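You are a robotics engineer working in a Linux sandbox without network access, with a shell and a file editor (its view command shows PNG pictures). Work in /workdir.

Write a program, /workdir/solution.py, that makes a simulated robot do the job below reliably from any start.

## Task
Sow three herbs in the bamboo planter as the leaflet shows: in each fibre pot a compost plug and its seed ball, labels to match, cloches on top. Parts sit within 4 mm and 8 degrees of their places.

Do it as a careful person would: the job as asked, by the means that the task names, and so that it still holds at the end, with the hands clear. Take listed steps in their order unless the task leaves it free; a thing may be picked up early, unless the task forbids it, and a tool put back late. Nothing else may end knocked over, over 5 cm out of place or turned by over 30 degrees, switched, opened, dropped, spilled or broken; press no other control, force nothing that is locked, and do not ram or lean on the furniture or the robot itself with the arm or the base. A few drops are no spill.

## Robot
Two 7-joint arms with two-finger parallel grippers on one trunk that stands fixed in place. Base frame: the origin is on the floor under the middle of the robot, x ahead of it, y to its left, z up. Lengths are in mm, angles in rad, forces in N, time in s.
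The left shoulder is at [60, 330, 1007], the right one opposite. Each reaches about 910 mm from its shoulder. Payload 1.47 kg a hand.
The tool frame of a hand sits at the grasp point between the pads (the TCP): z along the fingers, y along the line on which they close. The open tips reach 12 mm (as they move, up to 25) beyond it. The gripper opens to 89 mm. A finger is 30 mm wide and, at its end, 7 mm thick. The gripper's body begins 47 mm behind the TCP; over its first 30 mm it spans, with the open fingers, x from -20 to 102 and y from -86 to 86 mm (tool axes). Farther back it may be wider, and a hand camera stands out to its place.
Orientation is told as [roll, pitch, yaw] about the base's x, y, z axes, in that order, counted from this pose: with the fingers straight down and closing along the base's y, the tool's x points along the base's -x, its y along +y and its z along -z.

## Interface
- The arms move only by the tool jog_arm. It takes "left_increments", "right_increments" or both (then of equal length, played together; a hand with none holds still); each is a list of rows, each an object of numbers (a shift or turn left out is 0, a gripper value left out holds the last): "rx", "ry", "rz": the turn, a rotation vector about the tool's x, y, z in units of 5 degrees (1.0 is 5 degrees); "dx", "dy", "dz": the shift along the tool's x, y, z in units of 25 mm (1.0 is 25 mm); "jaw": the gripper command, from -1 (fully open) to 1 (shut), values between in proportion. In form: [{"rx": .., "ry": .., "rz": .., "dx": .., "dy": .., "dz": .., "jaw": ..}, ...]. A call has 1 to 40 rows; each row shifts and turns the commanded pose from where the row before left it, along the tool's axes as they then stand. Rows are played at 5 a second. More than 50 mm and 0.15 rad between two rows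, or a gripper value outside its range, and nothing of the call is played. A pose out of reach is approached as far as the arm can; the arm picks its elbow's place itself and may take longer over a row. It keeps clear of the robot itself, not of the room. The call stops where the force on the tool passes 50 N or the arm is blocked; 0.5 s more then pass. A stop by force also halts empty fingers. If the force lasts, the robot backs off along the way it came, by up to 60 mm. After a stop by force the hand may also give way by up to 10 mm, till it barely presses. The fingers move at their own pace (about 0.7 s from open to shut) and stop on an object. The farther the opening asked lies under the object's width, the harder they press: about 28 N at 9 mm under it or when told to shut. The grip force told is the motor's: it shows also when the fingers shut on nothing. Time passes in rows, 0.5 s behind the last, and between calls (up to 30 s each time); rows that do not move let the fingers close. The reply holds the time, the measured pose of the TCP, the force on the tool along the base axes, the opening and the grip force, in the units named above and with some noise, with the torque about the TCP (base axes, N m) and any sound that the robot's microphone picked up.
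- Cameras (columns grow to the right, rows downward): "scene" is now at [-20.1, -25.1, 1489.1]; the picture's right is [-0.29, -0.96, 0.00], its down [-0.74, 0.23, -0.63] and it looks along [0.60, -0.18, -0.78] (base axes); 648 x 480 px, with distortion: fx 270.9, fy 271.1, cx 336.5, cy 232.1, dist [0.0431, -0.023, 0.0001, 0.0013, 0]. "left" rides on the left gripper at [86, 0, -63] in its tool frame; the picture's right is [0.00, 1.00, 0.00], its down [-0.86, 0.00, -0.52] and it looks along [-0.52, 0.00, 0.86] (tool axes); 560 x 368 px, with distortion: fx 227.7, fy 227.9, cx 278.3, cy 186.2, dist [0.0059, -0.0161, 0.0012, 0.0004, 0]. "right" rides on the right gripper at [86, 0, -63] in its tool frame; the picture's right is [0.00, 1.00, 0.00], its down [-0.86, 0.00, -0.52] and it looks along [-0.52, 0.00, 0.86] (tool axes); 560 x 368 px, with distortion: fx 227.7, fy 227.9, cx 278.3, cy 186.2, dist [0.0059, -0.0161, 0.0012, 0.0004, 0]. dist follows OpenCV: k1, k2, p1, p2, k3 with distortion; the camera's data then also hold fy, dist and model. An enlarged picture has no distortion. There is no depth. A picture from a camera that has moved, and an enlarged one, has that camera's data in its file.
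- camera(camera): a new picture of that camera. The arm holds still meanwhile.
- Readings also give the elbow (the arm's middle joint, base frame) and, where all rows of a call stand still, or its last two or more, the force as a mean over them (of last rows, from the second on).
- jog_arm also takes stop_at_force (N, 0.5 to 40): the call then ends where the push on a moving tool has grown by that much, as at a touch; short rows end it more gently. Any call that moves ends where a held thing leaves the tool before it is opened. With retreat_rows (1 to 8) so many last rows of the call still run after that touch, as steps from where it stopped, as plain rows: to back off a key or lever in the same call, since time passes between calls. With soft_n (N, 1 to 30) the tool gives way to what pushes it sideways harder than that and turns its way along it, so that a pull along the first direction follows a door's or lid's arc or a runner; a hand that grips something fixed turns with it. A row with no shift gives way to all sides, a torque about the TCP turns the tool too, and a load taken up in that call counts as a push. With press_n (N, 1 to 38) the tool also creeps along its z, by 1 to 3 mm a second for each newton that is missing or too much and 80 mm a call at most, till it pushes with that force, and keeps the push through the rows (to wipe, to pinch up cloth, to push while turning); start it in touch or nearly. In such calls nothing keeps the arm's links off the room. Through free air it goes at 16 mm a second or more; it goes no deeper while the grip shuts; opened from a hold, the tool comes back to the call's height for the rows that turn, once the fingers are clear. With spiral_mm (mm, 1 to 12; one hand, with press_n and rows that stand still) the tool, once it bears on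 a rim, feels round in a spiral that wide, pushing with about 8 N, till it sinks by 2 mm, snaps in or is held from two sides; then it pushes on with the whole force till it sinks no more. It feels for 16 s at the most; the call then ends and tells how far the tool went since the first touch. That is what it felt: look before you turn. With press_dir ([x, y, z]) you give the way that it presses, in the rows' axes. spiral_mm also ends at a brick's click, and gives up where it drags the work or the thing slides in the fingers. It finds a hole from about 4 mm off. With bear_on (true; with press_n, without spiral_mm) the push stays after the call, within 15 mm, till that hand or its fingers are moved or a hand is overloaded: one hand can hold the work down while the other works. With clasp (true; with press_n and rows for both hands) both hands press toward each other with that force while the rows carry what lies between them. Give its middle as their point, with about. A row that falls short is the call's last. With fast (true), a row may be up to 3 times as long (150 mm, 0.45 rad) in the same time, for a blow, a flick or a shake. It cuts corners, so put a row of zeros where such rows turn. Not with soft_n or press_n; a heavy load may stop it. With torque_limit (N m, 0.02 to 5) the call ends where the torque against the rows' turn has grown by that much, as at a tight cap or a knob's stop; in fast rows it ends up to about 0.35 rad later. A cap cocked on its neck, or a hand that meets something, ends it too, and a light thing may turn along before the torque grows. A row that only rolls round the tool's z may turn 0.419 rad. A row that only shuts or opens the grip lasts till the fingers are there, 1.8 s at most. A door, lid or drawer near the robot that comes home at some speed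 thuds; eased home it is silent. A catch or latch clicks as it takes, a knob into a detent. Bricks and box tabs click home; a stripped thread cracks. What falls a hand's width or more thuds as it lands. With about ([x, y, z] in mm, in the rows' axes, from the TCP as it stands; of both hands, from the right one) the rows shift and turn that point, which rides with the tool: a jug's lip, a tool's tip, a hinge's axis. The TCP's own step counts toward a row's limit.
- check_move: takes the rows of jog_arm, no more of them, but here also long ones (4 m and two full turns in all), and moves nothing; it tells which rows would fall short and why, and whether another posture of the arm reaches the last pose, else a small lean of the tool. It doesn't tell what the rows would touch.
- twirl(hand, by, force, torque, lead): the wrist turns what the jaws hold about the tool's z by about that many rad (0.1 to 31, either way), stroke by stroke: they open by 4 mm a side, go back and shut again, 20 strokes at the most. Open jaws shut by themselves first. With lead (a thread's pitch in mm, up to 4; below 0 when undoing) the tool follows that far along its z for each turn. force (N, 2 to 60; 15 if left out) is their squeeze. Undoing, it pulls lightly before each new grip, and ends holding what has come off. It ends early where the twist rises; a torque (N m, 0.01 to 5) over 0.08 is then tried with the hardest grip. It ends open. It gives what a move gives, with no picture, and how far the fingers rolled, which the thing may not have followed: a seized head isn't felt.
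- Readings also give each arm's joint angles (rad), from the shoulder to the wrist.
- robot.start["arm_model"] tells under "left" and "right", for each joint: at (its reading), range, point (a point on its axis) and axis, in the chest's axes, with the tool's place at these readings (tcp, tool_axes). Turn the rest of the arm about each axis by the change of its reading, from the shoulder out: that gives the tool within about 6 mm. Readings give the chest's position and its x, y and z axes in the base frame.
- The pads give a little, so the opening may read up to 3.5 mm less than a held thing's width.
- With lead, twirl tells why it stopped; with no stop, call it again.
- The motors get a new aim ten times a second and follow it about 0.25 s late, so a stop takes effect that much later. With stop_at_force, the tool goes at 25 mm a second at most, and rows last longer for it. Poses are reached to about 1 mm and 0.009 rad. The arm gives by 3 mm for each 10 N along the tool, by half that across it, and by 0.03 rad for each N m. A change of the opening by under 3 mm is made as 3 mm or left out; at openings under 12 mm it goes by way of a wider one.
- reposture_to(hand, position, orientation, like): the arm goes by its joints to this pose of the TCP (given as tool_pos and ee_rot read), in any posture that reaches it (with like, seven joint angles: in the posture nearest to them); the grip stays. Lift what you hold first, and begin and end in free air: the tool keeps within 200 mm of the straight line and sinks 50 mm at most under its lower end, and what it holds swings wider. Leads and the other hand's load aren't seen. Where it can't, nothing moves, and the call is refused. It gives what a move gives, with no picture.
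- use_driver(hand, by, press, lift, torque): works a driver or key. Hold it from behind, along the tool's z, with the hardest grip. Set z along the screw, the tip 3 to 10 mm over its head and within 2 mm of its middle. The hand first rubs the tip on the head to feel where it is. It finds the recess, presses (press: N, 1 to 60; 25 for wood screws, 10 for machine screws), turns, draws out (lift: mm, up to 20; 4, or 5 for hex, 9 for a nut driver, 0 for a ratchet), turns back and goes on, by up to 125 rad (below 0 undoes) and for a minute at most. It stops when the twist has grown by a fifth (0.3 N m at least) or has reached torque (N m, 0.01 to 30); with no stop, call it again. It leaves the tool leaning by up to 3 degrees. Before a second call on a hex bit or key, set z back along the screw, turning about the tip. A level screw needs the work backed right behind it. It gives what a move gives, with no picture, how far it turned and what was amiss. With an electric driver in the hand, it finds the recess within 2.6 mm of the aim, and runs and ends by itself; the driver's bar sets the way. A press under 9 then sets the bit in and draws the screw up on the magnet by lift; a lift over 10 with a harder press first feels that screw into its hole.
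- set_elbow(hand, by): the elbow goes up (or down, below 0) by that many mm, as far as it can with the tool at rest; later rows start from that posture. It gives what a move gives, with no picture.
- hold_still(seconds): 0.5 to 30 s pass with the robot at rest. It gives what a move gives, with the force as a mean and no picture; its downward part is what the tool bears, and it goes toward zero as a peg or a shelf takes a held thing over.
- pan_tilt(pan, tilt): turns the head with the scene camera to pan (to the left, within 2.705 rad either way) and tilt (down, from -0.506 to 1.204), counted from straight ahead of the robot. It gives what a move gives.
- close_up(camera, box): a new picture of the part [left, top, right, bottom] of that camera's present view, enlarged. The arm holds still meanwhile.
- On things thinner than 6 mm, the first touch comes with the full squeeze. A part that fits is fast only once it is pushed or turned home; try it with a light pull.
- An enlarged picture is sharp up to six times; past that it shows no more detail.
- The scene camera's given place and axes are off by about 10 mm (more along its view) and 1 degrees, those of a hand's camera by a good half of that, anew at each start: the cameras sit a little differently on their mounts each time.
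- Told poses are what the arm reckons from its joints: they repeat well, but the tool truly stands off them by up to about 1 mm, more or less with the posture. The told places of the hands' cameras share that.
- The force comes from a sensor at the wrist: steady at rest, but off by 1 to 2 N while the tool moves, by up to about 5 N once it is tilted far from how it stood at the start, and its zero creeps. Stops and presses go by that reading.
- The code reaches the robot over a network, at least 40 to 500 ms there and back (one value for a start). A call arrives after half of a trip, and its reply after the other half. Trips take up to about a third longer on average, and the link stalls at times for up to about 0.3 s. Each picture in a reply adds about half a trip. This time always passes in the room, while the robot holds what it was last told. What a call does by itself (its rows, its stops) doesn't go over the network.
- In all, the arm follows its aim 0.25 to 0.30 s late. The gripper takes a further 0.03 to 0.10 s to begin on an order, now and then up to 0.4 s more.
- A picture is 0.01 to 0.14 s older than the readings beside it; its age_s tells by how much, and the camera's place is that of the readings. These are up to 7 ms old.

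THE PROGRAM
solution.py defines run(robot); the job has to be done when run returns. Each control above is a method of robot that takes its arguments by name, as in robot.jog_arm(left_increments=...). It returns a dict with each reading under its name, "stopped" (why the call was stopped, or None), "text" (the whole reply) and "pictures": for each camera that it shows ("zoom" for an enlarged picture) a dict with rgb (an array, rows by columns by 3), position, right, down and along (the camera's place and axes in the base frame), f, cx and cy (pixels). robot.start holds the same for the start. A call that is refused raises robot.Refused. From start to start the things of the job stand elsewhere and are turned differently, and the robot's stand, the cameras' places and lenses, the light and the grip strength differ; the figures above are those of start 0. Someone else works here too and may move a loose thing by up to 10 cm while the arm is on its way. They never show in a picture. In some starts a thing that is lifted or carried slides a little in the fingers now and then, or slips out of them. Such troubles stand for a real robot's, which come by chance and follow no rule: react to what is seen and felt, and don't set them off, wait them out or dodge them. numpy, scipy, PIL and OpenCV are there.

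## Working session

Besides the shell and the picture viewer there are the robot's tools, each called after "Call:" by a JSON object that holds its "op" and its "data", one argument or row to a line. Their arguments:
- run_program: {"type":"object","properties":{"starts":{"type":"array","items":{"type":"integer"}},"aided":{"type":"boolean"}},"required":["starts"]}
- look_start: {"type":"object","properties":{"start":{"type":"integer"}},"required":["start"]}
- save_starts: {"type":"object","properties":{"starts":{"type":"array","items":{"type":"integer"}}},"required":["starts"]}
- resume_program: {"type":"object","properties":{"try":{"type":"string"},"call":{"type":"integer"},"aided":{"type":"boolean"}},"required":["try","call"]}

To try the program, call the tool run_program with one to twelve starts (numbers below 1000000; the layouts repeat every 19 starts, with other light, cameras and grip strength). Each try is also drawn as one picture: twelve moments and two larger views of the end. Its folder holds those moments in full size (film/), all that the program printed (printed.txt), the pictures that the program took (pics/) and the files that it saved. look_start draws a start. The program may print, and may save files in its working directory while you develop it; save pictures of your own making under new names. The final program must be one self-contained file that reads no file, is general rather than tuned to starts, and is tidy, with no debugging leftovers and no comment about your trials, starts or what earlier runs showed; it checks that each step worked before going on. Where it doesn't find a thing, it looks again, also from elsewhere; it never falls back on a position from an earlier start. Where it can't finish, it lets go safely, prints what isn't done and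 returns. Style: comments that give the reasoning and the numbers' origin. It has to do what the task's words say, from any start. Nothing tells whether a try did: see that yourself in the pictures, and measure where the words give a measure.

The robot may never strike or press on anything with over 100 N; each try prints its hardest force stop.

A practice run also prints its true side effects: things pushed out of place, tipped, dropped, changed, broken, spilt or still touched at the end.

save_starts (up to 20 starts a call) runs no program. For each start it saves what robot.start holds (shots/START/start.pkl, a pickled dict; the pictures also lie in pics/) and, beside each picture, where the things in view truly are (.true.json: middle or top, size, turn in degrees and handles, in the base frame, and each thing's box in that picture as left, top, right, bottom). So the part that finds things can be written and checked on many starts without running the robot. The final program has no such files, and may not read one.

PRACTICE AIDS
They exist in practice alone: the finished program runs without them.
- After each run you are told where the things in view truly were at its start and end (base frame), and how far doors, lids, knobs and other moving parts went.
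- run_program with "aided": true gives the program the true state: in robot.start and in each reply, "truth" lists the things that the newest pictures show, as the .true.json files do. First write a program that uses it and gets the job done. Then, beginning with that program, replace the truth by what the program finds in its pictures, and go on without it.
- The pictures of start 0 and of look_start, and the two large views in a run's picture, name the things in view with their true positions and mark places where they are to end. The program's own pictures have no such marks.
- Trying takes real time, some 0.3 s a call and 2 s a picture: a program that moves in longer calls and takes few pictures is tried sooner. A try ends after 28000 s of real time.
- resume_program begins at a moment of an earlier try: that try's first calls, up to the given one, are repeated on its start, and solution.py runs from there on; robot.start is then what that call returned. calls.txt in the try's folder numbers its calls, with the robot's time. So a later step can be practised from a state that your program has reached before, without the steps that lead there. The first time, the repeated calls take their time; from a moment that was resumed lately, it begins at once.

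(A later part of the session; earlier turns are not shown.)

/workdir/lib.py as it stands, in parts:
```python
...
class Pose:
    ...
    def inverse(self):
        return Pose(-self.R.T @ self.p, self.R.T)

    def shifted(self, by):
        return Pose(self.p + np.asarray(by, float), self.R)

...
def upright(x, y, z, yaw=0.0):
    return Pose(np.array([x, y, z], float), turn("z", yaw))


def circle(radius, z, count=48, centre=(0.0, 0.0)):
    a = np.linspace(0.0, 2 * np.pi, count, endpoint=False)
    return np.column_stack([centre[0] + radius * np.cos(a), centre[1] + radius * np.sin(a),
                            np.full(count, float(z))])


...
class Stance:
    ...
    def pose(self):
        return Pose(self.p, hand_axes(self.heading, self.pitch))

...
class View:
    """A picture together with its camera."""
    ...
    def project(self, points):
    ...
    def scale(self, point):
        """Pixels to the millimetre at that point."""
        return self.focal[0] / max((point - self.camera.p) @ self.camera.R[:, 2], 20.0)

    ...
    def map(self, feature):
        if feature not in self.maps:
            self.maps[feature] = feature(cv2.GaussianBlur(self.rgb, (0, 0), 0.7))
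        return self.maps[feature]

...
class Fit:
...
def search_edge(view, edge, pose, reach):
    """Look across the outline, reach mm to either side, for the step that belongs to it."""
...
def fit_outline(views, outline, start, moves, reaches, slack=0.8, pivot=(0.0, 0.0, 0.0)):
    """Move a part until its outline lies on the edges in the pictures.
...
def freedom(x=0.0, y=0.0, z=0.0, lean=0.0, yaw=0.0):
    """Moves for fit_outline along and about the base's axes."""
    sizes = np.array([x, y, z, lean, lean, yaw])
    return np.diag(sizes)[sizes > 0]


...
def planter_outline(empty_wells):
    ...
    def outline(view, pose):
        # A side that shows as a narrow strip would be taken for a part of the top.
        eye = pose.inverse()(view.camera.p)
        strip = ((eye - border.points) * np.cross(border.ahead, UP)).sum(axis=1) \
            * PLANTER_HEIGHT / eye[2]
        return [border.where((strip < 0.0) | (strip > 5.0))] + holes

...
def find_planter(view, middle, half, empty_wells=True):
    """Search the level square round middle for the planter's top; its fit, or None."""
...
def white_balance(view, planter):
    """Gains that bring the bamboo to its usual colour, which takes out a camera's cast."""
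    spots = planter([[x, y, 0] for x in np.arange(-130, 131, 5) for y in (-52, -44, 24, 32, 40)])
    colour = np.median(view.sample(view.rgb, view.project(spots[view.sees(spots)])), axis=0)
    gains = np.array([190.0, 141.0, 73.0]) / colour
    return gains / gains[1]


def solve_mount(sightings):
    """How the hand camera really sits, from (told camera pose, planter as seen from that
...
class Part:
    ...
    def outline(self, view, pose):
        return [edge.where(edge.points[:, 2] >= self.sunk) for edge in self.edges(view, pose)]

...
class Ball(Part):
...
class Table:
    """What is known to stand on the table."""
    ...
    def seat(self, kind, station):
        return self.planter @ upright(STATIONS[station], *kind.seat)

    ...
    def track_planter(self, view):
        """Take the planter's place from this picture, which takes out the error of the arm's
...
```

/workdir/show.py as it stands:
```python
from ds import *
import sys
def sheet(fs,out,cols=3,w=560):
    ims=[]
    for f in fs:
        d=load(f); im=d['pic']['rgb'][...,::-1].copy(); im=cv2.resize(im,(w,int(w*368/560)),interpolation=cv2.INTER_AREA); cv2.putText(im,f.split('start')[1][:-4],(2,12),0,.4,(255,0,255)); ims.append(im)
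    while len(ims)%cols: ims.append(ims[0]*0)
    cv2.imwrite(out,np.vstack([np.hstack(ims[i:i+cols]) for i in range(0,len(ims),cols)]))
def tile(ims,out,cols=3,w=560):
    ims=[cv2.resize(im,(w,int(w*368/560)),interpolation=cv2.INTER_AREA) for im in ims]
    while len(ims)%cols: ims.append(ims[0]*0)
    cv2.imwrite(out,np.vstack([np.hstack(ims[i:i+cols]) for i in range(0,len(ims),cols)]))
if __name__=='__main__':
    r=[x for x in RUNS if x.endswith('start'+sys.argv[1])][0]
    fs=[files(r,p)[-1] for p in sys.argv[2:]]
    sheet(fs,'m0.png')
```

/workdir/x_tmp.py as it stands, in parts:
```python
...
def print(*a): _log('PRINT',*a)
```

View /workdir/m0.png

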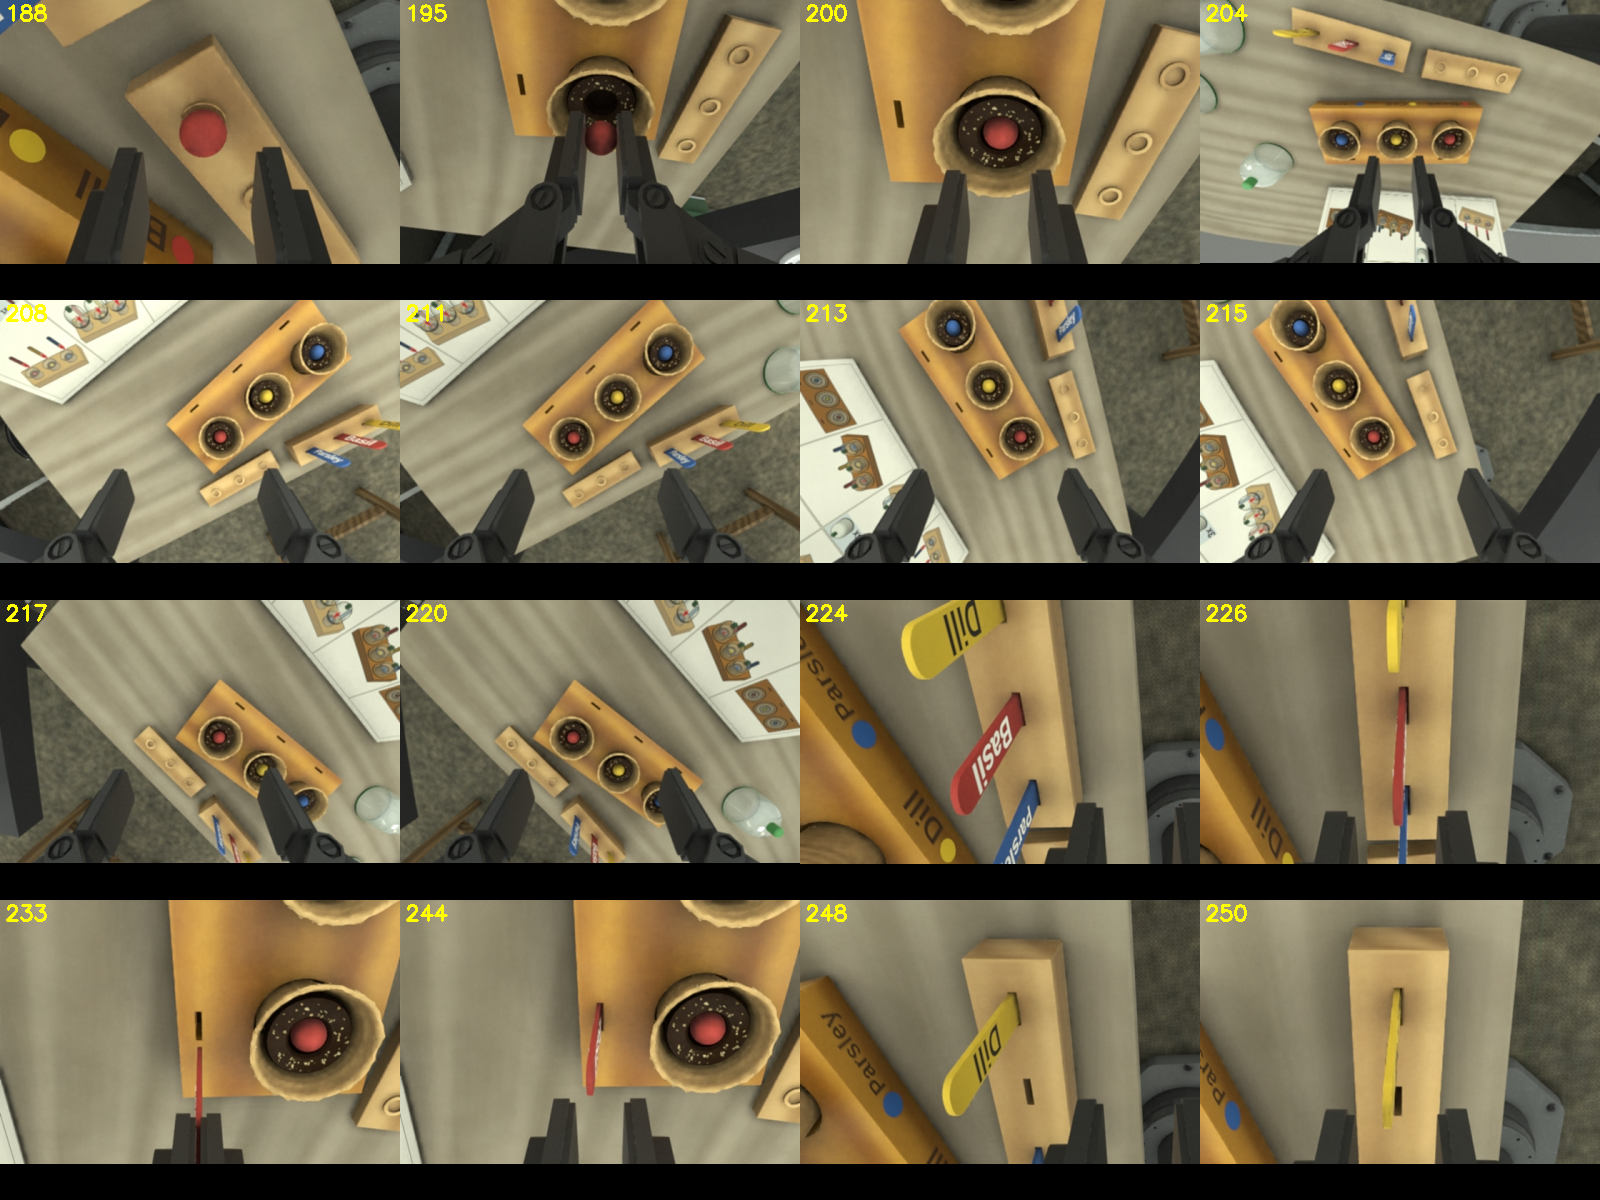

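```bash
cd /workdir; cat src/b_view.py
```

```text
# ---------------------------------------------------------------------------- pictures

class View:
    """A picture together with its camera."""

    def __init__(self, picture, mount=None, gains=1.0):
        self.rgb = picture["rgb"].astype(np.float32) * np.asarray(gains, np.float32)
        axes = np.column_stack([picture["right"], picture["down"], picture["along"]])
        self.told = Pose(np.array(picture["position"], float),
                         Rotation.from_matrix(axes).as_matrix())
        self.camera = self.told if mount is None else self.told @ mount
        self.focal = np.array([picture["f"], picture.get("fy", picture["f"])], float)
        self.centre = np.array([picture["cx"], picture["cy"]], float)
        self.distortion = np.array(picture.get("dist", np.zeros(5)), float)
        self.size = np.array(self.rgb.shape[1::-1])
        self.free = np.ones(self.rgb.shape[:2], np.float32)  # 0 where something hides the view
        self.maps = {}

    def rebalance(self, gains):
        self.rgb, self.maps = self.rgb * np.asarray(gains, np.float32), {}

    def project(self, points):
        local = (np.asarray(points, float) - self.camera.p) @ self.camera.R
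        depth = np.maximum(local[..., 2], 1.0)
        x, y = local[..., 0] / depth, local[..., 1] / depth
        k1, k2, p1, p2, k3 = self.distortion
        r2 = np.minimum(x * x + y * y, 2.5)  # the lens model holds only inside the picture
        k = 1 + r2 * (k1 + r2 * (k2 + r2 * k3))
        return self.centre + self.focal * np.stack(
            [x * k + 2 * p1 * x * y + p2 * (r2 + 2 * x * x),
             y * k + p1 * (r2 + 2 * y * y) + 2 * p2 * x * y], axis=-1)

    def scale(self, point):
        """Pixels to the millimetre at that point."""
        return self.focal[0] / max((point - self.camera.p) @ self.camera.R[:, 2], 20.0)

    def hide(self, points, margin=2.0):
        """Rule out the part of the picture that a convex body covers, margin mm wider."""
        local = (points - self.camera.p) @ self.camera.R
        if local[:, 2].min() < 5.0:
            return
        hull = cv2.convexHull(np.clip(self.project(points), -2e4, 2e4).round().astype(np.int32))
        cv2.fillConvexPoly(self.free, hull, 0.0)
        if margin > 0:
            width = max(1, int(2 * margin * self.scale(points.mean(axis=0))))
            cv2.polylines(self.free, [hull], True, 0.0, width)

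    def without(self, bodies):
        """The same picture with those bodies ruled out as well."""
        view = copy.copy(self)
        view.free = self.free.copy()
        for points in bodies:
            view.hide(points)
        return view

    def map(self, feature):
        if feature not in self.maps:
            self.maps[feature] = feature(cv2.GaussianBlur(self.rgb, (0, 0), 0.7))
        return self.maps[feature]

    @staticmethod
    def sample(image, pixels):
        """The image at those pixels, 0 outside it."""
        at = [pixels[..., 1], pixels[..., 0]]
        if image.ndim == 2:
            return map_coordinates(image, at, order=1)
        return np.stack([map_coordinates(image[..., c], at, order=1)
                         for c in range(image.shape[2])], axis=-1)

    def sees(self, points):
        return self.sample(self.free, self.project(points)) > 0.99

    def plan(self, image, middle, half, cell):
        """The image redrawn on the level square round middle, and the place of each cell."""
        steps = np.arange(-half, half + cell / 2, cell)
        x, y = np.meshgrid(steps, steps)
        places = middle + np.stack([x, y, np.zeros_like(x)], axis=-1)
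        pixels = np.clip(self.project(places), -1e4, 1e4).astype(np.float32)
        return cv2.remap(image, pixels[..., 0], pixels[..., 1], cv2.INTER_LINEAR), places


# Feature maps: each is high on its part and low round it.  All but the first are ratios or
# logarithms, so that shade and exposure drop out.  The constants keep the grain of dark
# areas down.

def ratio(rgb, a, b):
    return (rgb[..., a] - rgb[..., b]) / (rgb[..., a] + rgb[..., b] + 12.0)


def bamboo(rgb):
    return (rgb[..., 0] - rgb[..., 2]) / 120.0


def tan(rgb):
    """A pot is brighter than what lies round it in some channel, or warmer in colour."""
    return np.dstack([np.log(rgb + 10.0), 1.5 * ratio(rgb, 0, 2)])


def paper(rgb):
    return np.log(rgb.min(axis=2) + 10.0)


def light(rgb):
    return np.log(rgb.mean(axis=2) + 10.0)


def dark(rgb):
    return -light(rgb)


def glass(rgb):
    return ratio(rgb, 2, 0)


def fibre(rgb):
    """The pots' tan lies between the table's grey (ratio 0.1) and the bamboo (0.43)."""
    return -np.abs(ratio(rgb, 0, 2) - 0.29)


def red(rgb):
    return np.maximum(ratio(rgb, 0, 1) - 0.5 * np.abs(ratio(rgb, 1, 2)) - 0.05, 0)


def yellow(rgb):
    """Yellow paint has red and green nearly level (ratio 0.07); bamboo has 0.14 or more."""
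    return np.maximum(ratio(rgb, 1, 2) - 2.0 * np.abs(ratio(rgb, 0, 1) - 0.05) - 0.1, 0)


def blue(rgb):
    return np.maximum(glass(rgb) + 0.1, 0)


def green(rgb):
    return np.maximum(np.minimum(ratio(rgb, 1, 0), ratio(rgb, 1, 2)), 0)


@functools.cache
def unprinted(colour):
    """That colour's map with a label's lettering filled in; its strokes are under 9 px wide."""
    stamp = cv2.getStructuringElement(cv2.MORPH_ELLIPSE, (11, 11))
    return lambda rgb: cv2.morphologyEx(colour(rgb), cv2.MORPH_CLOSE, stamp)


HERBS = (red, yellow, blue)  # basil, dill, parsley: the leaflet's order from left to right


# ---------------------------------------------------------------------------- outlines

@dataclass
class Edge:
    """Points of a part's outline, in the part's frame.  Seen from the camera, the side that
    is high in the feature map lies to the left of the direction of travel."""
    points: np.ndarray
    ahead: np.ndarray
    feature: object
    contrast: float  # the least step in the map that counts as this edge

    def where(self, keep):
        return Edge(self.points[keep], self.ahead[keep], self.feature, self.contrast)


def silhouette(view, pose, body, feature, contrast, spacing=2.0, behind=None):
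    """The outline of a convex body, without what the convex body "behind" covers."""
    def hull(points):
        return cv2.convexHull(view.project(pose(points)).astype(np.float32), clockwise=True,
                              returnPoints=False).ravel()

    edge = Edge(*trace(body[hull(body)], spacing), feature, contrast)
    if behind is None:
        return edge
    cover = view.project(pose(behind[hull(behind)])).astype(np.float32)
    return edge.where(np.array([cv2.pointPolygonTest(cover, tuple(pixel), False) < 0
                                for pixel in view.project(pose(edge.points))]))


@dataclass
class Fit:
    pose: Pose
    match: float  # share of the outline in view that was found where the pose puts it
    seen: float   # share of the outline that is in view


def search_edge(view, edge, pose, reach):
    """Look across the outline, reach mm to either side, for the step that belongs to it."""
    points = pose(edge.points)
    pixels = view.project(points)
    ahead = view.project(points + 0.1 * edge.ahead @ pose.R.T) - pixels
    outward = unit(np.column_stack([-ahead[:, 1], ahead[:, 0]]) + 1e-12)
    scale = view.scale(points.mean(axis=0))
    span = max(reach * scale, 2.0)
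    pace = max(0.5, span / 24)
    gap = int(round(max(1.5, 0.3 * scale) / pace)) or 1
    count = int(span / pace) + gap + 1
    offsets = np.arange(-count, count + 1) * pace
    lines = pixels[:, None] + offsets[:, None] * outward[:, None]
    profile = view.sample(view.map(edge.feature), lines)
    drop = profile[:, :-2 * gap] - profile[:, 2 * gap:]
    if drop.ndim == 3:
        drop = drop.max(axis=2)
    free = view.sample(view.free, lines) > 0.99
    drop *= free[:, :-2 * gap] & free[:, 2 * gap:]
    offsets = offsets[gap:-gap]
    peak = (drop[:, 1:-1] >= drop[:, :-2]) & (drop[:, 1:-1] >= drop[:, 2:])
    # Of several steps prefer the near one, so that a neighbour's edge does not capture it.
    merit = peak * np.minimum(drop[:, 1:-1], 4 * edge.contrast) \
        * np.exp(-0.7 * (offsets[1:-1] / span) ** 2)
    best = merit.argmax(axis=1) + 1
    rows = np.arange(len(best))
    before, at, after = (drop[rows, best + k] for k in (-1, 0, 1))
    fine = 0.5 * (before - after) / np.minimum(before - 2 * at + after, -1e-6)
    found = pixels + (offsets[best] + np.clip(fine, -1, 1) * pace)[:, None] * outward
    seen = free[:, count - gap] & free[:, count + gap]
    return found, outward / scale, seen & (at > edge.contrast) & (merit.max(axis=1) > 0), seen


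def fit_outline(views, outline, start, moves, reaches, slack=0.8, pivot=(0.0, 0.0, 0.0)):
    """Move a part until its outline lies on the edges in the pictures.

    outline(view, pose) lists the part's edges.  The rows of moves are the shifts and turns
    that are allowed (see Pose.nudged), each as large as it is expected to be at most.
    The search narrows through reaches; an edge within slack mm counts as a match.
    """
    moves = np.asarray(moves, float)
    amounts = np.zeros(len(moves))
    for reach in reaches:
        pose = start.nudged(amounts @ moves, pivot)
        edges = [(view, edge) for view in views for edge in outline(view, pose) if len(edge.points)]
        if not edges:
            return Fit(pose, 0.0, 0.0)
        found, normals, good, seen = (np.concatenate(column) for column in zip(
            *[search_edge(view, edge, pose, reach) for view, edge in edges]))
        if good.sum() < 6:
            return Fit(pose, 0.0, float(seen.mean()))

        def misses(values):
            moved = start.nudged(values @ moves, pivot)
            pixels = np.vstack([view.project(moved(edge.points)) for view, edge in edges])
            return ((pixels - found) * normals).sum(axis=1)[good]

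        for spread in (0.6, 0.3, 0.15):  # Gauss-Newton, trusting outliers less each time
            miss = misses(amounts)
            slopes = np.column_stack([(misses(amounts + 1e-4 * e) - miss) / 1e-4
                                      for e in np.eye(len(moves))])
            weights = 1.0 / (1.0 + (miss / max(spread * reach, 0.3 * slack)) ** 2) ** 2
            weighted = slopes.T * weights
            amounts = amounts - np.linalg.solve(weighted @ slopes + np.eye(len(moves)),
                                                weighted @ miss + amounts)
    slack = max(slack, 1.5 / views[0].scale(start.p))  # blur moves an edge by about a pixel
    match = (np.abs(misses(amounts)) < slack).sum() / max(seen.sum(), 1)
    return Fit(start.nudged(amounts @ moves, pivot), float(match), float(seen.mean()))


def freedom(x=0.0, y=0.0, z=0.0, lean=0.0, yaw=0.0):
    """Moves for fit_outline along and about the base's axes."""
    sizes = np.array([x, y, z, lean, lean, yaw])
    return np.diag(sizes)[sizes > 0]


# ---------------------------------------------------------------------------- the planter

def planter_outline(empty_wells):
    border = Edge(*trace(rectangle(PLANTER_HALF), 4.0), bamboo, 0.10)
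    holes = [Edge(*trace(rectangle(SLOT_HALF, 0, (x, SLOT_Y))[::-1], 1.0), bamboo, 0.10)
             for x in STATIONS]
    if empty_wells:
        holes += [Edge(*trace(circle(WELL_RADIUS, 0, 96, (x, WELL_Y))[::-1], 3.0), bamboo, 0.10)
                  for x in STATIONS]

    def outline(view, pose):
        # A side that shows as a narrow strip would be taken for a part of the top.
        eye = pose.inverse()(view.camera.p)
        strip = ((eye - border.points) * np.cross(border.ahead, UP)).sum(axis=1) \
            * PLANTER_HEIGHT / eye[2]
        return [border.where((strip < 0.0) | (strip > 5.0))] + holes

    return outline


def find_planter(view, middle, half, empty_wells=True):
    """Search the level square round middle for the planter's top; its fit, or None."""
    cell = 4.0
    image, places = view.plan(np.clip(view.map(bamboo), 0, 1) * view.free, middle, half, cell)
    steps = np.arange(-44, 45) * cell
    x, y = np.meshgrid(steps, steps)
    guesses = []
    for yaw in range(0, 360, 5):
        local = np.stack([x, y, 0 * x], axis=-1) @ turn("z", yaw)
        outside = (np.abs(local[..., :2]) - PLANTER_HALF).max(axis=-1)
        top = outside < 0
        for station in STATIONS:
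            top &= np.hypot(local[..., 0] - station, local[..., 1] - WELL_Y) > WELL_RADIUS
        rest = ~top & (outside < 20.0)
        score = cv2.filter2D(image, -1, (top / top.sum() - rest / rest.sum()).astype(np.float32),
                             borderType=cv2.BORDER_CONSTANT)
        guesses.append((score.max(), upright(*places.reshape(-1, 3)[score.argmax()], yaw)))
    fits = []
    for _, guess in sorted(guesses, key=lambda g: -g[0])[:3]:
        for flip in (0.0, 180.0):  # only the slots and the wells' offset tell its front
            fits.append(fit_outline([view], planter_outline(empty_wells),
                                    upright(*guess.p, guess.yaw + flip),
                                    freedom(30, 30, 15, 2, 15), (14, 10, 6, 3, 1.5)))
    best = max(fits, key=lambda fit: fit.match)
    return best if best.match > 0.55 and best.seen > 0.4 else None


def white_balance(view, planter):
    """Gains that bring the bamboo to its usual colour, which takes out a camera's cast."""
    spots = planter([[x, y, 0] for x in np.arange(-130, 131, 5) for y in (-52, -44, 24, 32, 40)])
    colour = np.median(view.sample(view.rgb, view.project(spots[view.sees(spots)])), axis=0)
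    gains = np.array([190.0, 141.0, 73.0]) / colour
    return gains / gains[1]


def solve_mount(sightings):
    """How the hand camera really sits, from (told camera pose, planter as seen from that
    camera) pairs: the mount that makes all of them show one level planter.
    Returns the mount, the planter and each sighting's misfit."""
    corners = rectangle(PLANTER_HALF)
    first = sightings[0][0] @ sightings[0][1]

    def unpack(v):
        return Pose(v[:3], Rotation.from_rotvec(v[3:6], degrees=True).as_matrix()), upright(*v[6:])

    def misfits(v):
        mount, planter = unpack(v)
        return np.array([(told @ mount @ seen)(corners) - planter(corners)
                         for told, seen in sightings])

    # The mount is off by some 6 mm and 0.6 degrees, a told pose by some 0.6 mm.
    v = least_squares(lambda v: np.r_[misfits(v).ravel() / 0.6, v[:3] / 6.0, v[3:6] / 0.6],
                      np.r_[np.zeros(6), first.p, first.yaw], loss="soft_l1", f_scale=2.0).x
    return (*unpack(v), np.linalg.norm(misfits(v), axis=2).mean(axis=1))


def read_herbs(view, planter):
    """The herbs' colours from station to station, from the dots on the planter's front.
    None if this picture does not show them."""
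    x, z = np.meshgrid(np.arange(-44.0, 44.0), np.arange(-26.0, -8.0))
    amounts = np.zeros((3, 3))
    for i, station in enumerate(STATIONS):
        front = planter(np.stack([x + station, 0 * x - PLANTER_HALF[1], z], axis=-1))
        for j, colour in enumerate(HERBS):
            amounts[i, j] = (view.sample(view.map(colour), view.project(front)) > 0.2).sum()
    order = amounts.argmax(axis=0)
    if len(set(order)) < 3 or amounts.max(axis=0).min() < 40:  # a dot covers some 150 mm2
        return None
    return [HERBS[j] for j in np.argsort(order)]


def find_leaflet(view, planter):
    """The leaflet, which stands somewhere behind the planter and faces about the same way."""
    points, ahead = trace(LEAFLET, 25.0)
    inward = np.cross(unit(np.cross(*np.diff(LEAFLET[:3], axis=0))), ahead)
    image = cv2.GaussianBlur(cv2.dilate(view.map(paper), np.ones((3, 3))), (0, 0), 1.5)
    x, y = np.meshgrid(np.arange(-280, 281, 10), np.arange(40, 360, 10))
    feet = planter(np.stack([x, y, 0 * x - PLANTER_HEIGHT], axis=-1)).reshape(-1, 1, 3)
    guesses = []
    for yaw in planter.yaw + np.arange(-48, 49, 3):
        inside, outside = (view.sample(image, view.project(
            feet + (points + step * inward) @ turn("z", yaw).T)) for step in (9.0, -14.0))
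        score = np.clip(inside - outside, -0.3, 0.3).mean(axis=1)
        guesses.append((score.max(), upright(*feet[score.argmax(), 0], yaw)))
    border = [Edge(*trace(LEAFLET, 8.0), paper, 0.12)]
    fit = fit_outline([view], lambda view, pose: border, max(guesses, key=lambda g: g[0])[1],
                      freedom(20, 20, yaw=10), (20, 12, 6, 4), slack=4.0)
    return fit.pose if fit.match > 0.5 else None
```

```bash
cd /workdir; cat src/c_parts.py; cat t_seat2.py; cat debug.py | head -80
```

```text
# ---------------------------------------------------------------------------- the parts

STRAIGHT = 8.0  # up to this tilt, the task counts a part as upright
UPTURNED = 180.0 - STRAIGHT


class Part:
    """A part of the kit.  Its frame starts in the middle of its foot, with z up its axis.
    The shapes were fitted to enlarged pictures of the parts."""
    name = ""
    body = None          # points whose convex hull holds the part
    stand = 0.0          # height of its foot over the table, as the kit is laid out
    marks = ()           # (feature, height, inner and outer radius) of rings that stand out
    least_mark = 0.0     # how clearly they do so at the least
    least_match = 0.6    # share of its outline that has to be found where it is loose
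    least_seated = 0.66  # and in its place; the rings in an empty pot mimic half of a plug's
    sunk = 0.0           # so much of it, from the foot up, is out of sight now

    lean = 5.0    # a first guess at its tilt may be out by so much
    lying = None  # its tilt when it lies on its side
    slant = 0.0   # let go at this tilt, it still comes to stand
    blot = None   # what stands out then: (feature, height on its axis, radius)
    holds = ()    # heights on its axis at which it can be taken then, the best first
    bite = None   # where that point lies on the pads: (mm aside, mm from the tips)

    seat = (WELL_Y, 0.0)  # y and z of its foot in the planter's frame, once in place
    buried = 0.0          # so much of it is out of sight there
    entry = 0.0           # from this height over the seat on, something surrounds it
    drop = 0.0            # it is let go this high over the seat
    holder = None         # the kind of part that takes it, if that is not the planter

    jaws = ()        # openings: to come down round it, to hold it, to let it go
    width = 0.0      # where it is gripped
    pinch = 0.0      # height of the fingertips on it
    room = 1.0       # how much lower a corner of pitched fingers may reach

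    def __init__(self, colour=None, pose=None):
        self.colour, self.pose = colour, pose
        self.station = None  # index of the station that it sits at
        self.held = False
        self.stray = False   # whether its height and its tilt are in doubt

    def __str__(self):
        return f"{self.colour.__name__} {self.name}" if self.colour else self.name

    @property
    def height(self):
        return self.body[:, 2].max()

    @property
    def middle(self):
        return self.pose([0.0, 0.0, self.height / 2])

    @property
    def fallen(self):
        return self.lying is not None and self.pose.tilt > self.slant + STRAIGHT

    def laid(self, middle, direction, tilt):
        """Its pose round that middle, tilted towards that bearing."""
        axes = turn("z", direction) @ turn("y", tilt)
        return Pose(middle - self.height / 2 * axes[:, 2], axes)

    def edges(self, view, pose):
        raise NotImplementedError

    def outline(self, view, pose):
        return [edge.where(edge.points[:, 2] >= self.sunk) for edge in self.edges(view, pose)]

    def fit(self, views, start, moves, reach, pivot=None):
        """Fit it near start, searching reach mm wide at first and 1 mm at last."""
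        reaches = np.geomspace(reach, 1.0, 2 + int(np.log2(reach) * 1.3))
        return fit_outline(views, self.outline, start, moves, reaches,
                           pivot=(0.0, 0.0, self.sunk if pivot is None else pivot))

    def locate(self, views, start, reach):
        """Fit it where it rests, near start."""
        moves = freedom(10, 10, 5, self.lean, 2 * self.lean) if self.stray else freedom(10, 10, 0.5)
        return self.fit(views, start, moves, reach)

    def headings(self, pose):
        """Headings of the hand at which the fingers fit it."""
        if STRAIGHT < pose.tilt < UPTURNED:
            return np.array([0.0, 180.0]) + bearing(pose.R[:, 2])
        return np.arange(0.0, 360.0, 15.0)

    def straightened(self):
        """Its pose once the fingers have closed on it, which takes out a slight lean."""
        if self.pose.tilt > STRAIGHT:
            return self.pose
        return upright(*self.pose([0.0, 0.0, self.pinch]) - self.pinch * UP, self.pose.yaw)

    def grip(self, pitch):
        """Its pose in the tool frame when it is taken upright at that pitch.  Its axis runs
        through the middle of the fingertips, or nearer to their low corner if that would
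        reach too deep."""
        aside = np.sign(pitch) * min(0.0, self.room / (abs(np.sin(np.radians(pitch))) + 1e-6) - 15)
        axes = hand_axes(0.0, pitch).T
        return Pose(np.array([aside, 0.0, fingertip(self.width)]) - self.pinch * axes[:, 2], axes)

    def righting_grip(self, pitch, height):
        """The same for a part that is taken fallen and stands upright at that pitch."""
        aside, depth = self.bite
        low_side = np.sign(pitch * (self.pose.tilt - abs(pitch)))  # of the pads, as they take it
        point = np.array([low_side * aside, 0.0, fingertip(self.width) - depth])
        axes = hand_axes(0.0, pitch).T
        return Pose(point - height * axes[:, 2], axes)


class Pot(Part):
    name = "fibre pot"
    wall, rim = lathe((19.8, 0), (28.8, 56)), lathe((31.7, 57.4), (31.2, 59.0))
    body = np.vstack([wall, rim])
    marks, least_mark = ((light, 58.5, 29.0, 32.0),), 0.10
    lying, blot, holds, bite = 79.0, (fibre, 34.0, 26.0), (50.0,), (0.0, 12.0)
    seat, buried, entry = (WELL_Y, -26.0), 34.0, 26.0
    # The rim gives 1.3 mm to the newton and cracks at 47 mm.  This holds it at 51 mm with 8 N.
    jaws, width, pinch, room = (78.0, 48.5, 70.0), 51.0, 35.0, 4.0

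    def edges(self, view, pose):
        oval = np.array([1.0, self.width / 62.0 if self.held else 1.0, 1.0])
        wall, rim = self.wall * oval, self.rim * oval
        lip = Edge(*trace(circle(29.5, 59.0, 96)[::-1] * oval, 2.0), tan, 0.2)
        eye = pose.inverse()(view.camera.p)
        # The lip shows against the shaded inside only on the camera's side.
        return [silhouette(view, pose, rim, tan, 0.12, behind=wall),
                silhouette(view, pose, wall, tan, 0.10, behind=rim),
                lip.where((lip.points[:, :2] @ eye[:2] > 0) & (eye[2] > self.height))]


class Plug(Part):
    name = "compost plug"
    body = lathe((15.1, 0), (22.5, 40.8), (21.0, 43))
    marks, least_mark = ((dark, 26.0, 0.0, 22.0),), 0.35
    lying, blot, holds, bite = 80.0, (dark, 24.0, 19.0), (38.0,), (0.0, 10.0)
    # The fingers do not fit into the pot beside it: they stop 2 mm over the rim.
    seat, buried, entry, drop = (WELL_Y, -23.0), 36.0, 55.0, 24.0
    holder = Pot
    jaws, width, pinch = (60.0, 40.0, 52.0), 44.0, 34.0

    def edges(self, view, pose):
        eye = pose.inverse()(view.camera.p)
        shape = silhouette(view, pose, self.body, dark, 0.2)
        if self.sunk:  # in the pot, a black gap borders it on the camera's side
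            shape = shape.where(shape.points[:, :2] @ eye[:2] < 0)
        hole = Edge(*trace(circle(10.4, 41.0, 96), 1.5), dark, 0.15)
        return [shape, hole] if eye[2] > 80.0 else [shape]


class Ball(Part):
    name = "seed ball"
    body = lathe(*[(9 * np.sin(a), 9 - 9 * np.cos(a)) for a in np.linspace(0.01, np.pi, 13)])
    stand, least_mark, least_match, lean = 12.0, 0.15, 0.8, 0.0
    # The fingers stop 1 mm over the plug, and the ball falls into its hollow.
    seat, buried, entry, drop = (WELL_Y, 8.0), 8.0, 24.0, 8.0
    holder = Plug
    jaws, width, pinch = (34.0, 13.0, 24.0), 17.0, 5.0

    @property
    def marks(self):
        return ((self.colour, 9.0, 0.0, 9.0),)

    def edges(self, view, pose):
        return [silhouette(view, pose, self.body, self.colour, 0.05, 1.0)]


class Label(Part):
    name = "label"
    face = ([(8 * np.cos(a), 85 + 8 * np.sin(a)) for a in np.linspace(0, np.pi, 9)]
            + [(side, z) for side in (-8, 8) for z in (9, 35, 60)] + [(-2.5, 0), (2.5, 0)])
    body = np.array([[x, y, z] for x, z in face for y in (-1.1, 1.1)])
    stand, sunk = 8.0, 22.0  # in a block that is 30 mm high
    least_mark, least_seated = 0.06, 0.72
    seat, buried, entry = (SLOT_Y, -26.0), 26.0, 26.0
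    jaws, width, pinch, room = (20.0, 0.0, 16.0), 2.0, 73.0, 15.0

    @property
    def marks(self):
        return [(self.colour, z, 0.0, 4.0) for z in (30.0, 45.0, 70.0, 88.0)]

    def edges(self, view, pose):
        shown = np.maximum(self.body, [-np.inf, -np.inf, self.sunk])
        shape = silhouette(view, pose, shown, unprinted(self.colour), 0.04, 1.0)
        # Seen edge on, only its two short ends tell where it is along the line of sight.
        return [shape, shape.where(np.repeat(np.flatnonzero(abs(shape.ahead[:, 1]) > 0.8), 6))]

    def locate(self, views, start, reach):
        moves = freedom(10, 10, 5, 5, 20) if self.stray else freedom(10, 10, 0.5, 2, 20)
        return max((self.fit(views, upright(*start.p, yaw), moves, reach)
                    for yaw in range(0, 180, 30)), key=lambda fit: fit.match)

    def headings(self, pose):
        return np.array([-90.0, 90.0]) + bearing(pose.R[:, 1])  # its faces are printed alike


class FlatLabel(Label):
    """A label that has fallen on its face.  The fingers can only get at its edges, with the
    corner that touches the table, so its y runs across its width."""
    body = Label.body @ turn("z", 90.0)
    stand, sunk, marks = 0.0, 0.0, ()
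    lying, holds, bite = 90.0, (80.0, 60.0, 40.0, 15.0), (13.0, 2.0)
    seat, drop = (SLOT_Y, -26.0, 90.0), 8.0  # the drop keeps pitched fingers off the pot
    jaws, width = (23.0, 9.0, 23.0), 16.0
    locate = Part.locate

    @property
    def blot(self):
        return unprinted(self.colour), 85.0, 8.0


class Cloche(Part):
    name = "cloche"
    knob = lathe((8.8, 65.6), (8.8, 79.2), (7.8, 80))
    dome = lathe((39.1, 0), *[(37.6 * np.cos(a), 39.0 + 27.3 * np.sin(a))
                              for a in np.radians(np.arange(0, 80, 10))])
    ring = lathe((39.1, 0), (39.1, 4.5))
    body = np.vstack([knob, dome])
    marks, least_mark = ((green, 72.0, 0.0, 10.0),), 0.06
    # Toppled, it rests on its dome and its knob, and is taken across its wall.  The hand cannot
    # turn it all the way back, but with its centre of mass about 38 mm up and its foot 39 mm
    # out, it rights itself from anything under 45 degrees.
    lying, slant, blot, holds, bite = 133.0, 36.0, (green, 73.0, 10.0), (25.0,), (0.0, 10.0)
    entry, pinch = 32.0, 67.0

    @property
    def jaws(self):
        return (FULL_OPENING, 71.0, FULL_OPENING) if self.fallen else (44.0, 10.0, 40.0)

    @property
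    def width(self):
        return 76.0 if self.fallen else 17.0

    def edges(self, view, pose):
        # From the side of its mouth, the dome hides the knob but the green ring shows.
        near = self.knob if pose.inverse()(view.camera.p)[2] > 0.0 else self.ring
        return [silhouette(view, pose, near, green, 0.05, 1.0),
                silhouette(view, pose, self.dome, glass, 0.025, 3.0, behind=near)]


def find_marks(view, marks, least, middle, half):
    """The places in the level square round middle over which those marks stand out best."""
    if not marks:
        return []
    cell = max(half / 200.0, 1.0)
    score = 0.0
    for feature, z, inner, outer in marks:
        image, places = view.plan(view.map(feature), middle + z * UP, half, cell)
        free = view.plan(view.free, middle + z * UP, half, cell)[0]
        steps = np.arange(-int((outer + 8) / cell), int((outer + 8) / cell) + 1) * cell
        r = np.hypot(*np.meshgrid(steps, steps))
        means, shown = [], 1.0
        for area in ((r >= inner) & (r <= outer),
                     (np.abs(r - outer - 5) <= 3) | (np.abs(r - inner + 5) <= 3)):
            kernel = (area / area.sum()).astype(np.float32)
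            share = cv2.filter2D(free, -1, kernel)
            means.append(cv2.filter2D(image * free, -1, kernel) / np.maximum(share, 0.01))
            shown = shown * (share > 0.6)
        score = score + shown * (means[0] - means[1]) / len(marks)
    peaks = np.argwhere((score == maximum_filter(score, int(24 / cell))) & (score > least))
    return [np.r_[places[row, column, :2], middle[2]]
            for row, column in sorted(peaks, key=lambda peak: -score[tuple(peak)])[:8]]


def find_standing(view, part, middle, half):
    """Fits of parts like this one that stand in the level square round middle."""
    fits = [part.locate([view], upright(*place), 8.0)
            for place in find_marks(view, part.marks, part.least_mark, middle, half)]
    return [fit for fit in fits if fit.match > part.least_match and fit.seen > 0.5]


def find_stray(views, part, middle, half):
    """The same for a part that may also lean, lie, stand on its head, or rest somewhat higher
    or lower than middle.  Pictures from two places tell its height, so it has to show in both."""
    starts = [part.locate(views[:1], upright(*place), 8.0).pose
              for place in find_marks(views[0], part.marks, part.least_mark, middle, half)]
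    if part.lying:
        feature, along, radius = part.blot
        rise = 1.0 if isinstance(part, Label) else radius
        for place in find_marks(views[0], [(feature, rise, 0.0, radius)], 0.03, middle, half)[:4]:
            # From one direction to the next, the foot moves by 20 mm.
            for direction in np.arange(0.0, 360.0, np.degrees(20.0 / along)):
                pose = part.laid(place + rise * UP, direction, part.lying)
                starts.append(pose.shifted((part.height / 2 - along) * pose.R[:, 2]))
            if isinstance(part, (Pot, Plug)):
                starts.append(part.laid(place + part.height / 2 * UP, 0.0, 180.0))
    moves = freedom(10, 10, 10, 2 * part.lean, 4 * part.lean)
    fits = [part.fit(views, start, moves, 12.0, part.height / 2) for start in starts]
    return [fit for fit in fits if fit.match > part.least_match and fit.seen > 0.75]
"seat matches for all kinds: inspect pictures (there), search pairs (there or not)"
from dl import *
import lib,sys,re
from multiprocessing import Pool
K=dict(Pot=lib.Pot,Plug=lib.Plug,Ball=lib.Ball,Label=lib.Label,Cloche=lib.Cloche)
def fitseat(T,kind,st,views):
    p=kind(T.colour(kind,st)); p.sunk=p.buried; seat=T.seat(p,st)
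    return max((p.fit(views,seat.shifted(by),lib.freedom(4,4,.5,.4*p.lean),5.0) for by in [np.zeros(3),*lib.circle(3.,0.,5)]),key=lambda f:f.match)
def job(a):
    out=[]; L=[dview(f) for f in a]; e=L[-1][0]; views=[v for _,v in L]
    T=lib.Table(PP(e['planter'])); T.parts=e['P']
    if len(a)==1:
        m=re.search(r'_([A-Za-z]+)(\d)_inspect',a[0])
        if m[1] in K: fit=fitseat(T,K[m[1]],int(m[2]),views); out.append((a[0],m[1],'inspect',fit.match))
        return out
    for st in range(3):
        nxt=next((k for k in K if not T.placed(K[k],st)),None)
        if nxt:
            fit=fitseat(T,K[nxt],st,views)
            if fit.seen>=.3: out.append((a[1],nxt,'absent',fit.match))
    return out
if __name__=='__main__':
    jobs=[(f,) for f in glob.glob('runs/043_*/*_inspect.pkl')+glob.glob('runs/039_*/*_inspect.pkl')]
    for run in sorted(glob.glob('runs/04[0-3]_*')+glob.glob('runs/05[56]_*')):
        fs=sorted(glob.glob(run+'/*_search.pkl'))[:40]; i=0
        while i+1<len(fs):
            if int(fs[i+1].split('/')[-1][:3])==int(fs[i].split('/')[-1][:3])+1: jobs.append((fs[i],fs[i+1])); i+=2
            else: i+=1
    R=sum(Pool(8).map(job,jobs),[])
    for k in K:
        for th in ('inspect','absent'):
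            m=np.sort([r[3] for r in R if r[1]==k and r[2]==th])
            if len(m): print(k,th,len(m),'low',m[:4].round(2),'median',np.median(m).round(2),'high',m[-5:].round(2))


# ---- development layer (not part of the final program)
import pickle as _pickle, time as _time, traceback as _tb, builtins as _b
np.set_printoptions(precision=2, suppress=True, linewidth=200)
_LOG=open('log.txt','w'); _S={'n':0,'calls':0,'truth':[],'t':0,'tag':''}
def _log(*a): _LOG.write(f"[{_S['calls']} {_S['t']:.0f}s] "+' '.join(str(x) for x in a)+'\n'); _LOG.flush()
def print(*a): _log('PRINT',*a); _b.print(*a)
class _R:
    def __init__(s,r): s.r=r; s.start=r.start; s.Refused=r.Refused
    def __getattr__(s,k):
        f=getattr(s.r,k)
        def g(**kw):
            assert _S['calls']<900,'dev cap'
            rep=f(**kw); _S['calls']+=1; _S['t']=rep.get('time',_S['t'])
            if rep.get('truth'): _S['truth']=rep['truth']
            if k in('camera','close_up'):
                pic=dict(list(rep['pictures'].values())[0]); pic['png']=cv2.imencode('.png',pic.pop('rgb')[...,::-1])[1]; _S['n']+=1
                w=_S['w']; a=w.arm; P=lambda p:None if p is None else (p.p,p.R)
                _pickle.dump(dict(pic=pic,cam=kw['camera'],truth=rep.get('truth'),pose=P(a.tool),width=a.opening,mount=P(a.mount),gains=a.gains,grip=P(a.grip) if a.load else None,planter=P(w.table.planter) if w.table else None,leaflet=P(w.table.leaflet) if w.table else None,
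                    parts=[(type(p).__name__,p.colour and p.colour.__name__,P(p.pose),p.station,p.sunk,p is a.load) for p in w.table.parts] if w.table else []),open(f"{_S['n']:03d}_{_S['tag']}.pkl",'wb'))
            else:
                ex=[l[:160] for l in rep['text'].split('\n') if not l.startswith(('left','right','time','chest','head'))]
                if ex: _log('   reply',ex,rep.get('right_tool_pos'),rep.get('right_force'),rep.get('right_grip_width'))
                _S['rep']=rep
            return rep
        return g
def _wrap(cls,name,post):
    f=getattr(cls,name)
    def g(self,*a,**k):
        old=_S['tag']
        if name in('line_up','inspect'): _S['tag']=f"{type(a[0]).__name__}{a[1]}_{name}"
        if name=='take': _S['tag']=f"{type(a[0]).__name__}_take"
        if name in('search','survey'): _S['tag']=name
        try: r=f(self,*a,**k); post(self,r,*a,**k)
        finally: _S['tag']=old
        return r
    setattr(cls,name,g)
def _truth(key,near):
    T=[t for t in _S['truth'] if key in t['name']]
    if not T: return ''
    t=min(T,key=lambda t:np.linalg.norm(near-t['centre'])); return f"| est-true {near-t['centre']} tilt {t['tilt']}"
def _mv(s,r,*goals,**k):
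    g=goals[-1]; e=s.tool.p-g.p; w=Rotation.from_matrix(s.tool.R@g.pose.R.T).as_rotvec(degrees=True); rep=_S['rep']
    _log('  move',g.p.round(1),round(g.heading),round(g.pitch,1),'top',round(max(x.p[2] for x in goals)),k,'err',e.round(1),w.round(1),'q',np.round(rep['right_joint angles'],1),'F',rep['right_force'],s.opening,s.squeeze,'' if r else 'STOPPED')
_wrap(Arm,'move',_mv)
_wrap(Arm,'set_jaws',lambda s,r,o:_log('  jaws',o,s.opening,s.squeeze))
_pf=Part.fit
def _fit(s,view,start,moves,reach,pivot=None):
    f=_pf(s,view,start,moves,reach,pivot)
    if s.pose is not None and (type(s) is not Label or pivot) and 'inspect' not in _S['tag']: _log('  fit',_S['n'],s,f'm {f.match:.2f} seen {f.seen:.2f} d',(f.pose.p-start.p)@_S['w'].table.planter.R,f'tilt {f.pose.tilt:.1f}',_truth(s.name,f.pose([0,0,s.height/2])))
    return f
Part.fit=_fit
_wrap(Label,'locate',lambda s,f,v,p,r:s.pose is not None and _log('  fit',_S['n'],s,f'm {f.match:.2f} d',f.pose.p-p.p,f'tilt {f.pose.tilt:.1f} yaw {f.pose.yaw:.1f}',_truth(s.name,f.pose([0,0,s.height/2]))))
_wrap(Table,'try_seat',lambda s,r,v,p,st:_log('  SEAT',_S['n'],p,st,r,*([(s.seat(p,st).inverse()(p.middle))[:2],round(p.pose.tilt,1)] if r else [])))
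_wrap(Table,"track_planter",lambda s,r,*a:_log("  planter",r,s.planter.p,round(s.planter.yaw,2)))
_wrap(Table,'notice_stray',lambda s,r,*a:_log('STRAY',r,*([s.parts[-1],type(s.parts[-1]).__name__,s.parts[-1].pose.p,round(s.parts[-1].pose.tilt),s.parts[-1].station,_truth(s.parts[-1].name,s.parts[-1].middle)] if r else [])))
_wrap(Sower,'survey',lambda s,r:_log('SURVEY',len(s.table.parts),s.table.planter.p,round(s.table.planter.yaw,1),'mount',s.arm.mount.p,Rotation.from_matrix(s.arm.mount.R).as_rotvec(degrees=True),[h.__name__ for h in s.table.herbs],s.table.leaflet and s.table.leaflet.p,[(str(p),p.pose.p.round().tolist()) for p in s.table.parts]))
_sm=solve_mount
def solve_mount(x):
    r=_sm(x); _log('misfit',r[2]); return r
_wrap(Sower,'search',lambda s,r,*a:None)
_wrap(Sower,'plan',lambda s,r,p,st:_log('PLAN',p,st,p.pose.p.round(),type(p).__name__,'tilt',round(p.pose.tilt),*(['take',round(r.take.heading),round(r.take.pitch),'put',round(r.put.heading),round(r.put.pitch),r.put.p.round(),r.seats] if r else ['none'])))
_wrap(Sower,'take',lambda s,r,*a:None)
_wrap(Sower,'line_up',lambda s,r,*a:None)
_wrap(Sower,'inspect',lambda s,r,p,st:_log('INSPECT',p,st,round(s.table.miss(p,st),2),(s.table.seat(p,st).inverse()(p.middle))[:2],round(p.pose.tilt,1)))
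_init=Sower.__init__
def _i(s,r): _S['w']=s; _init(s,r)
Sower.__init__=_i
_run=run
def run(robot):
    try: _run(_R(robot))
    except Exception: _log(_tb.format_exc()); raise
    _log('END cpu',_time.process_time())
```

```bash
cd /workdir; cat src/[a-z]_*.py > lib.py; cat runs/060_start101/pics/200_zoom.json; cat dl.py | head -40; cat > t_ball.py <<'EOF'
import lib,json,cv2,numpy as np,sys,glob
from lib import *
def load(run,n):
    f=glob.glob(f'runs/{run}/pics/{n:03d}_*.png')[0];j=json.load(open(f[:-3]+'json'));j['rgb']=cv2.imread(f)[...,::-1];return j
run='060_start101'
S=[];close=[]
pl=upright(642,-233,774,-33)
for n in (8,12,16,21):
    v=View(load(run,n));fit=find_planter(v,pl.p,220.)
    fit=fit_outline([v],planter_outline(True),fit.pose,freedom(5,5,5,1,1),(1.5,1,1));S.append((v.told,v.told.inverse()@fit.pose));close.append(v)
mount,planter,mis=solve_mount(S);close[0].camera=close[0].told@mount;g=white_balance(close[0],planter);print(mount.p,planter.p,planter.yaw,mis,g)
T=Table(planter)
v=View(load(run,200),mount,g);print(T.track_planter(v))
b=Ball(red);b.sunk=b.buried;seat=T.seat(b,0)
for by in [np.zeros(3),*circle(3.,0.,5)]:
    f=b.fit([v],seat.shifted(by),freedom(4,4,.5,0),5.);print(f.match,f.seen,f.pose.p-seat.p)
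e=b.outline(v,f.pose)[0];found,nrm,good,seen=search_edge(v,e,f.pose,1.0)
px=v.project(f.pose(e.points));c=px.mean(0).astype(int);k=6;r=60
im=np.clip(v.rgb[c[1]-r:c[1]+r,c[0]-r:c[0]+r,::-1],0,255).astype(np.uint8);m=v.map(red)[c[1]-r:c[1]+r,c[0]-r:c[0]+r]
im=cv2.resize(im,None,fx=k,fy=k);m=cv2.resize(cv2.cvtColor(np.clip(m*500,0,255).astype(np.uint8),cv2.COLOR_GRAY2BGR),None,fx=k,fy=k)
for I in(im,m):
  for p,q,gd in zip(px,found,good):
    cv2.circle(I,tuple(((p-c+r+.5)*k).astype(int)),2,(255,255,0),-1);cv2.circle(I,tuple(((q-c+r+.5)*k).astype(int)),2,(0,255,0) if gd else (255,0,255),-1)
cv2.imwrite('m0.png',np.hstack([im,m]));print(v.scale(seat.p))
EOF
python t_ball.py
```

```text
{"position": [638.2, -237.3, 926.5], "right": [-0.5047, -0.8633, 0.0036], "down": [-0.7365, 0.4327, 0.5202], "along": [-0.4506, 0.2598, -0.854], "f": 439.2, "cx": 285.7, "cy": 176.6, "age_s": 0.11}"helpers for runs made with debug.py"
from dv import *
from show import tile
import lib
def PP(t): return None if t is None else Pose(*t)
def dview(f):
    d=load(f); v=View(d['pic'],PP(d['mount']) if d['cam']=='right' else None,d['gains'] if d['cam']=='right' else 1.0)
    if d['cam']=='right':
        for b in hand_boxes(d['width'])[:6]: v.hide(PP(d['pose'])(box_corners(*b)),2.0)
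    ps=[]
    for k,c,p,st,sunk,held in d['parts']:
        q=getattr(lib,k)(c and getattr(lib,c),PP(p)); q.station=st; q.sunk=sunk; q.held=held
        if held: q.pose=PP(d['pose'])@PP(d['grip'])
        ps.append(q)
    d['P']=ps; return d,v
def pics(run,*pats): return [f for p in pats for f in sorted(glob.glob(f'runs/{run}/{p}.pkl'))]
def overlay(f,s=1.5):
    d,v=dview(f); im=draw(v,lambda v,p:[],None,s=s)
    if d['planter']: draw(v,planter_outline(False),PP(d['planter']),im,s,(255,255,0))
    for p in d['P']:
        if v.sees(p.middle[None])[0] or p.held: draw(v,p.outline,p.pose,im,s,(0,0,255) if p.held else (0,255,0))
    cv2.putText(im,f.split('/')[-1][:-4],(2,16),0,.6,(255,0,255),2); return im
if __name__=='__main__':
    fs=pics(sys.argv[1],*[(p.zfill(3)+'_*' if p.isdigit() else p) for p in sys.argv[2:]]); tile([overlay(f) for f in fs[:12]],'m0.png',3 if len(fs)>4 else 2,600 if len(fs)>4 else 840)
[ 1.90095458  0.10343336 -2.72459074] [ 642.56894349 -231.91936873  773.11205608] -32.84794980205863 [0.28176623 0.61078733 0.45655658 0.30032533] [1.03589128 1.         1.03482387]
True
0.6428571428571429 1.0 [-0.34238285  0.1138159   0.00742175]
0.6428571428571429 1.0 [0.08948284 0.25065543 0.03162127]
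0.6428571428571429 1.0 [ 0.08963058  0.3119711  -0.00484242]
0.6428571428571429 1.0 [-0.42932911  0.15378457 -0.02568109]
0.6428571428571429 1.0 [-0.81536131 -1.29531074 -0.00994554]
0.6428571428571429 1.0 [-0.77827143 -1.14662325  0.02890086]
2.548708276261678
```

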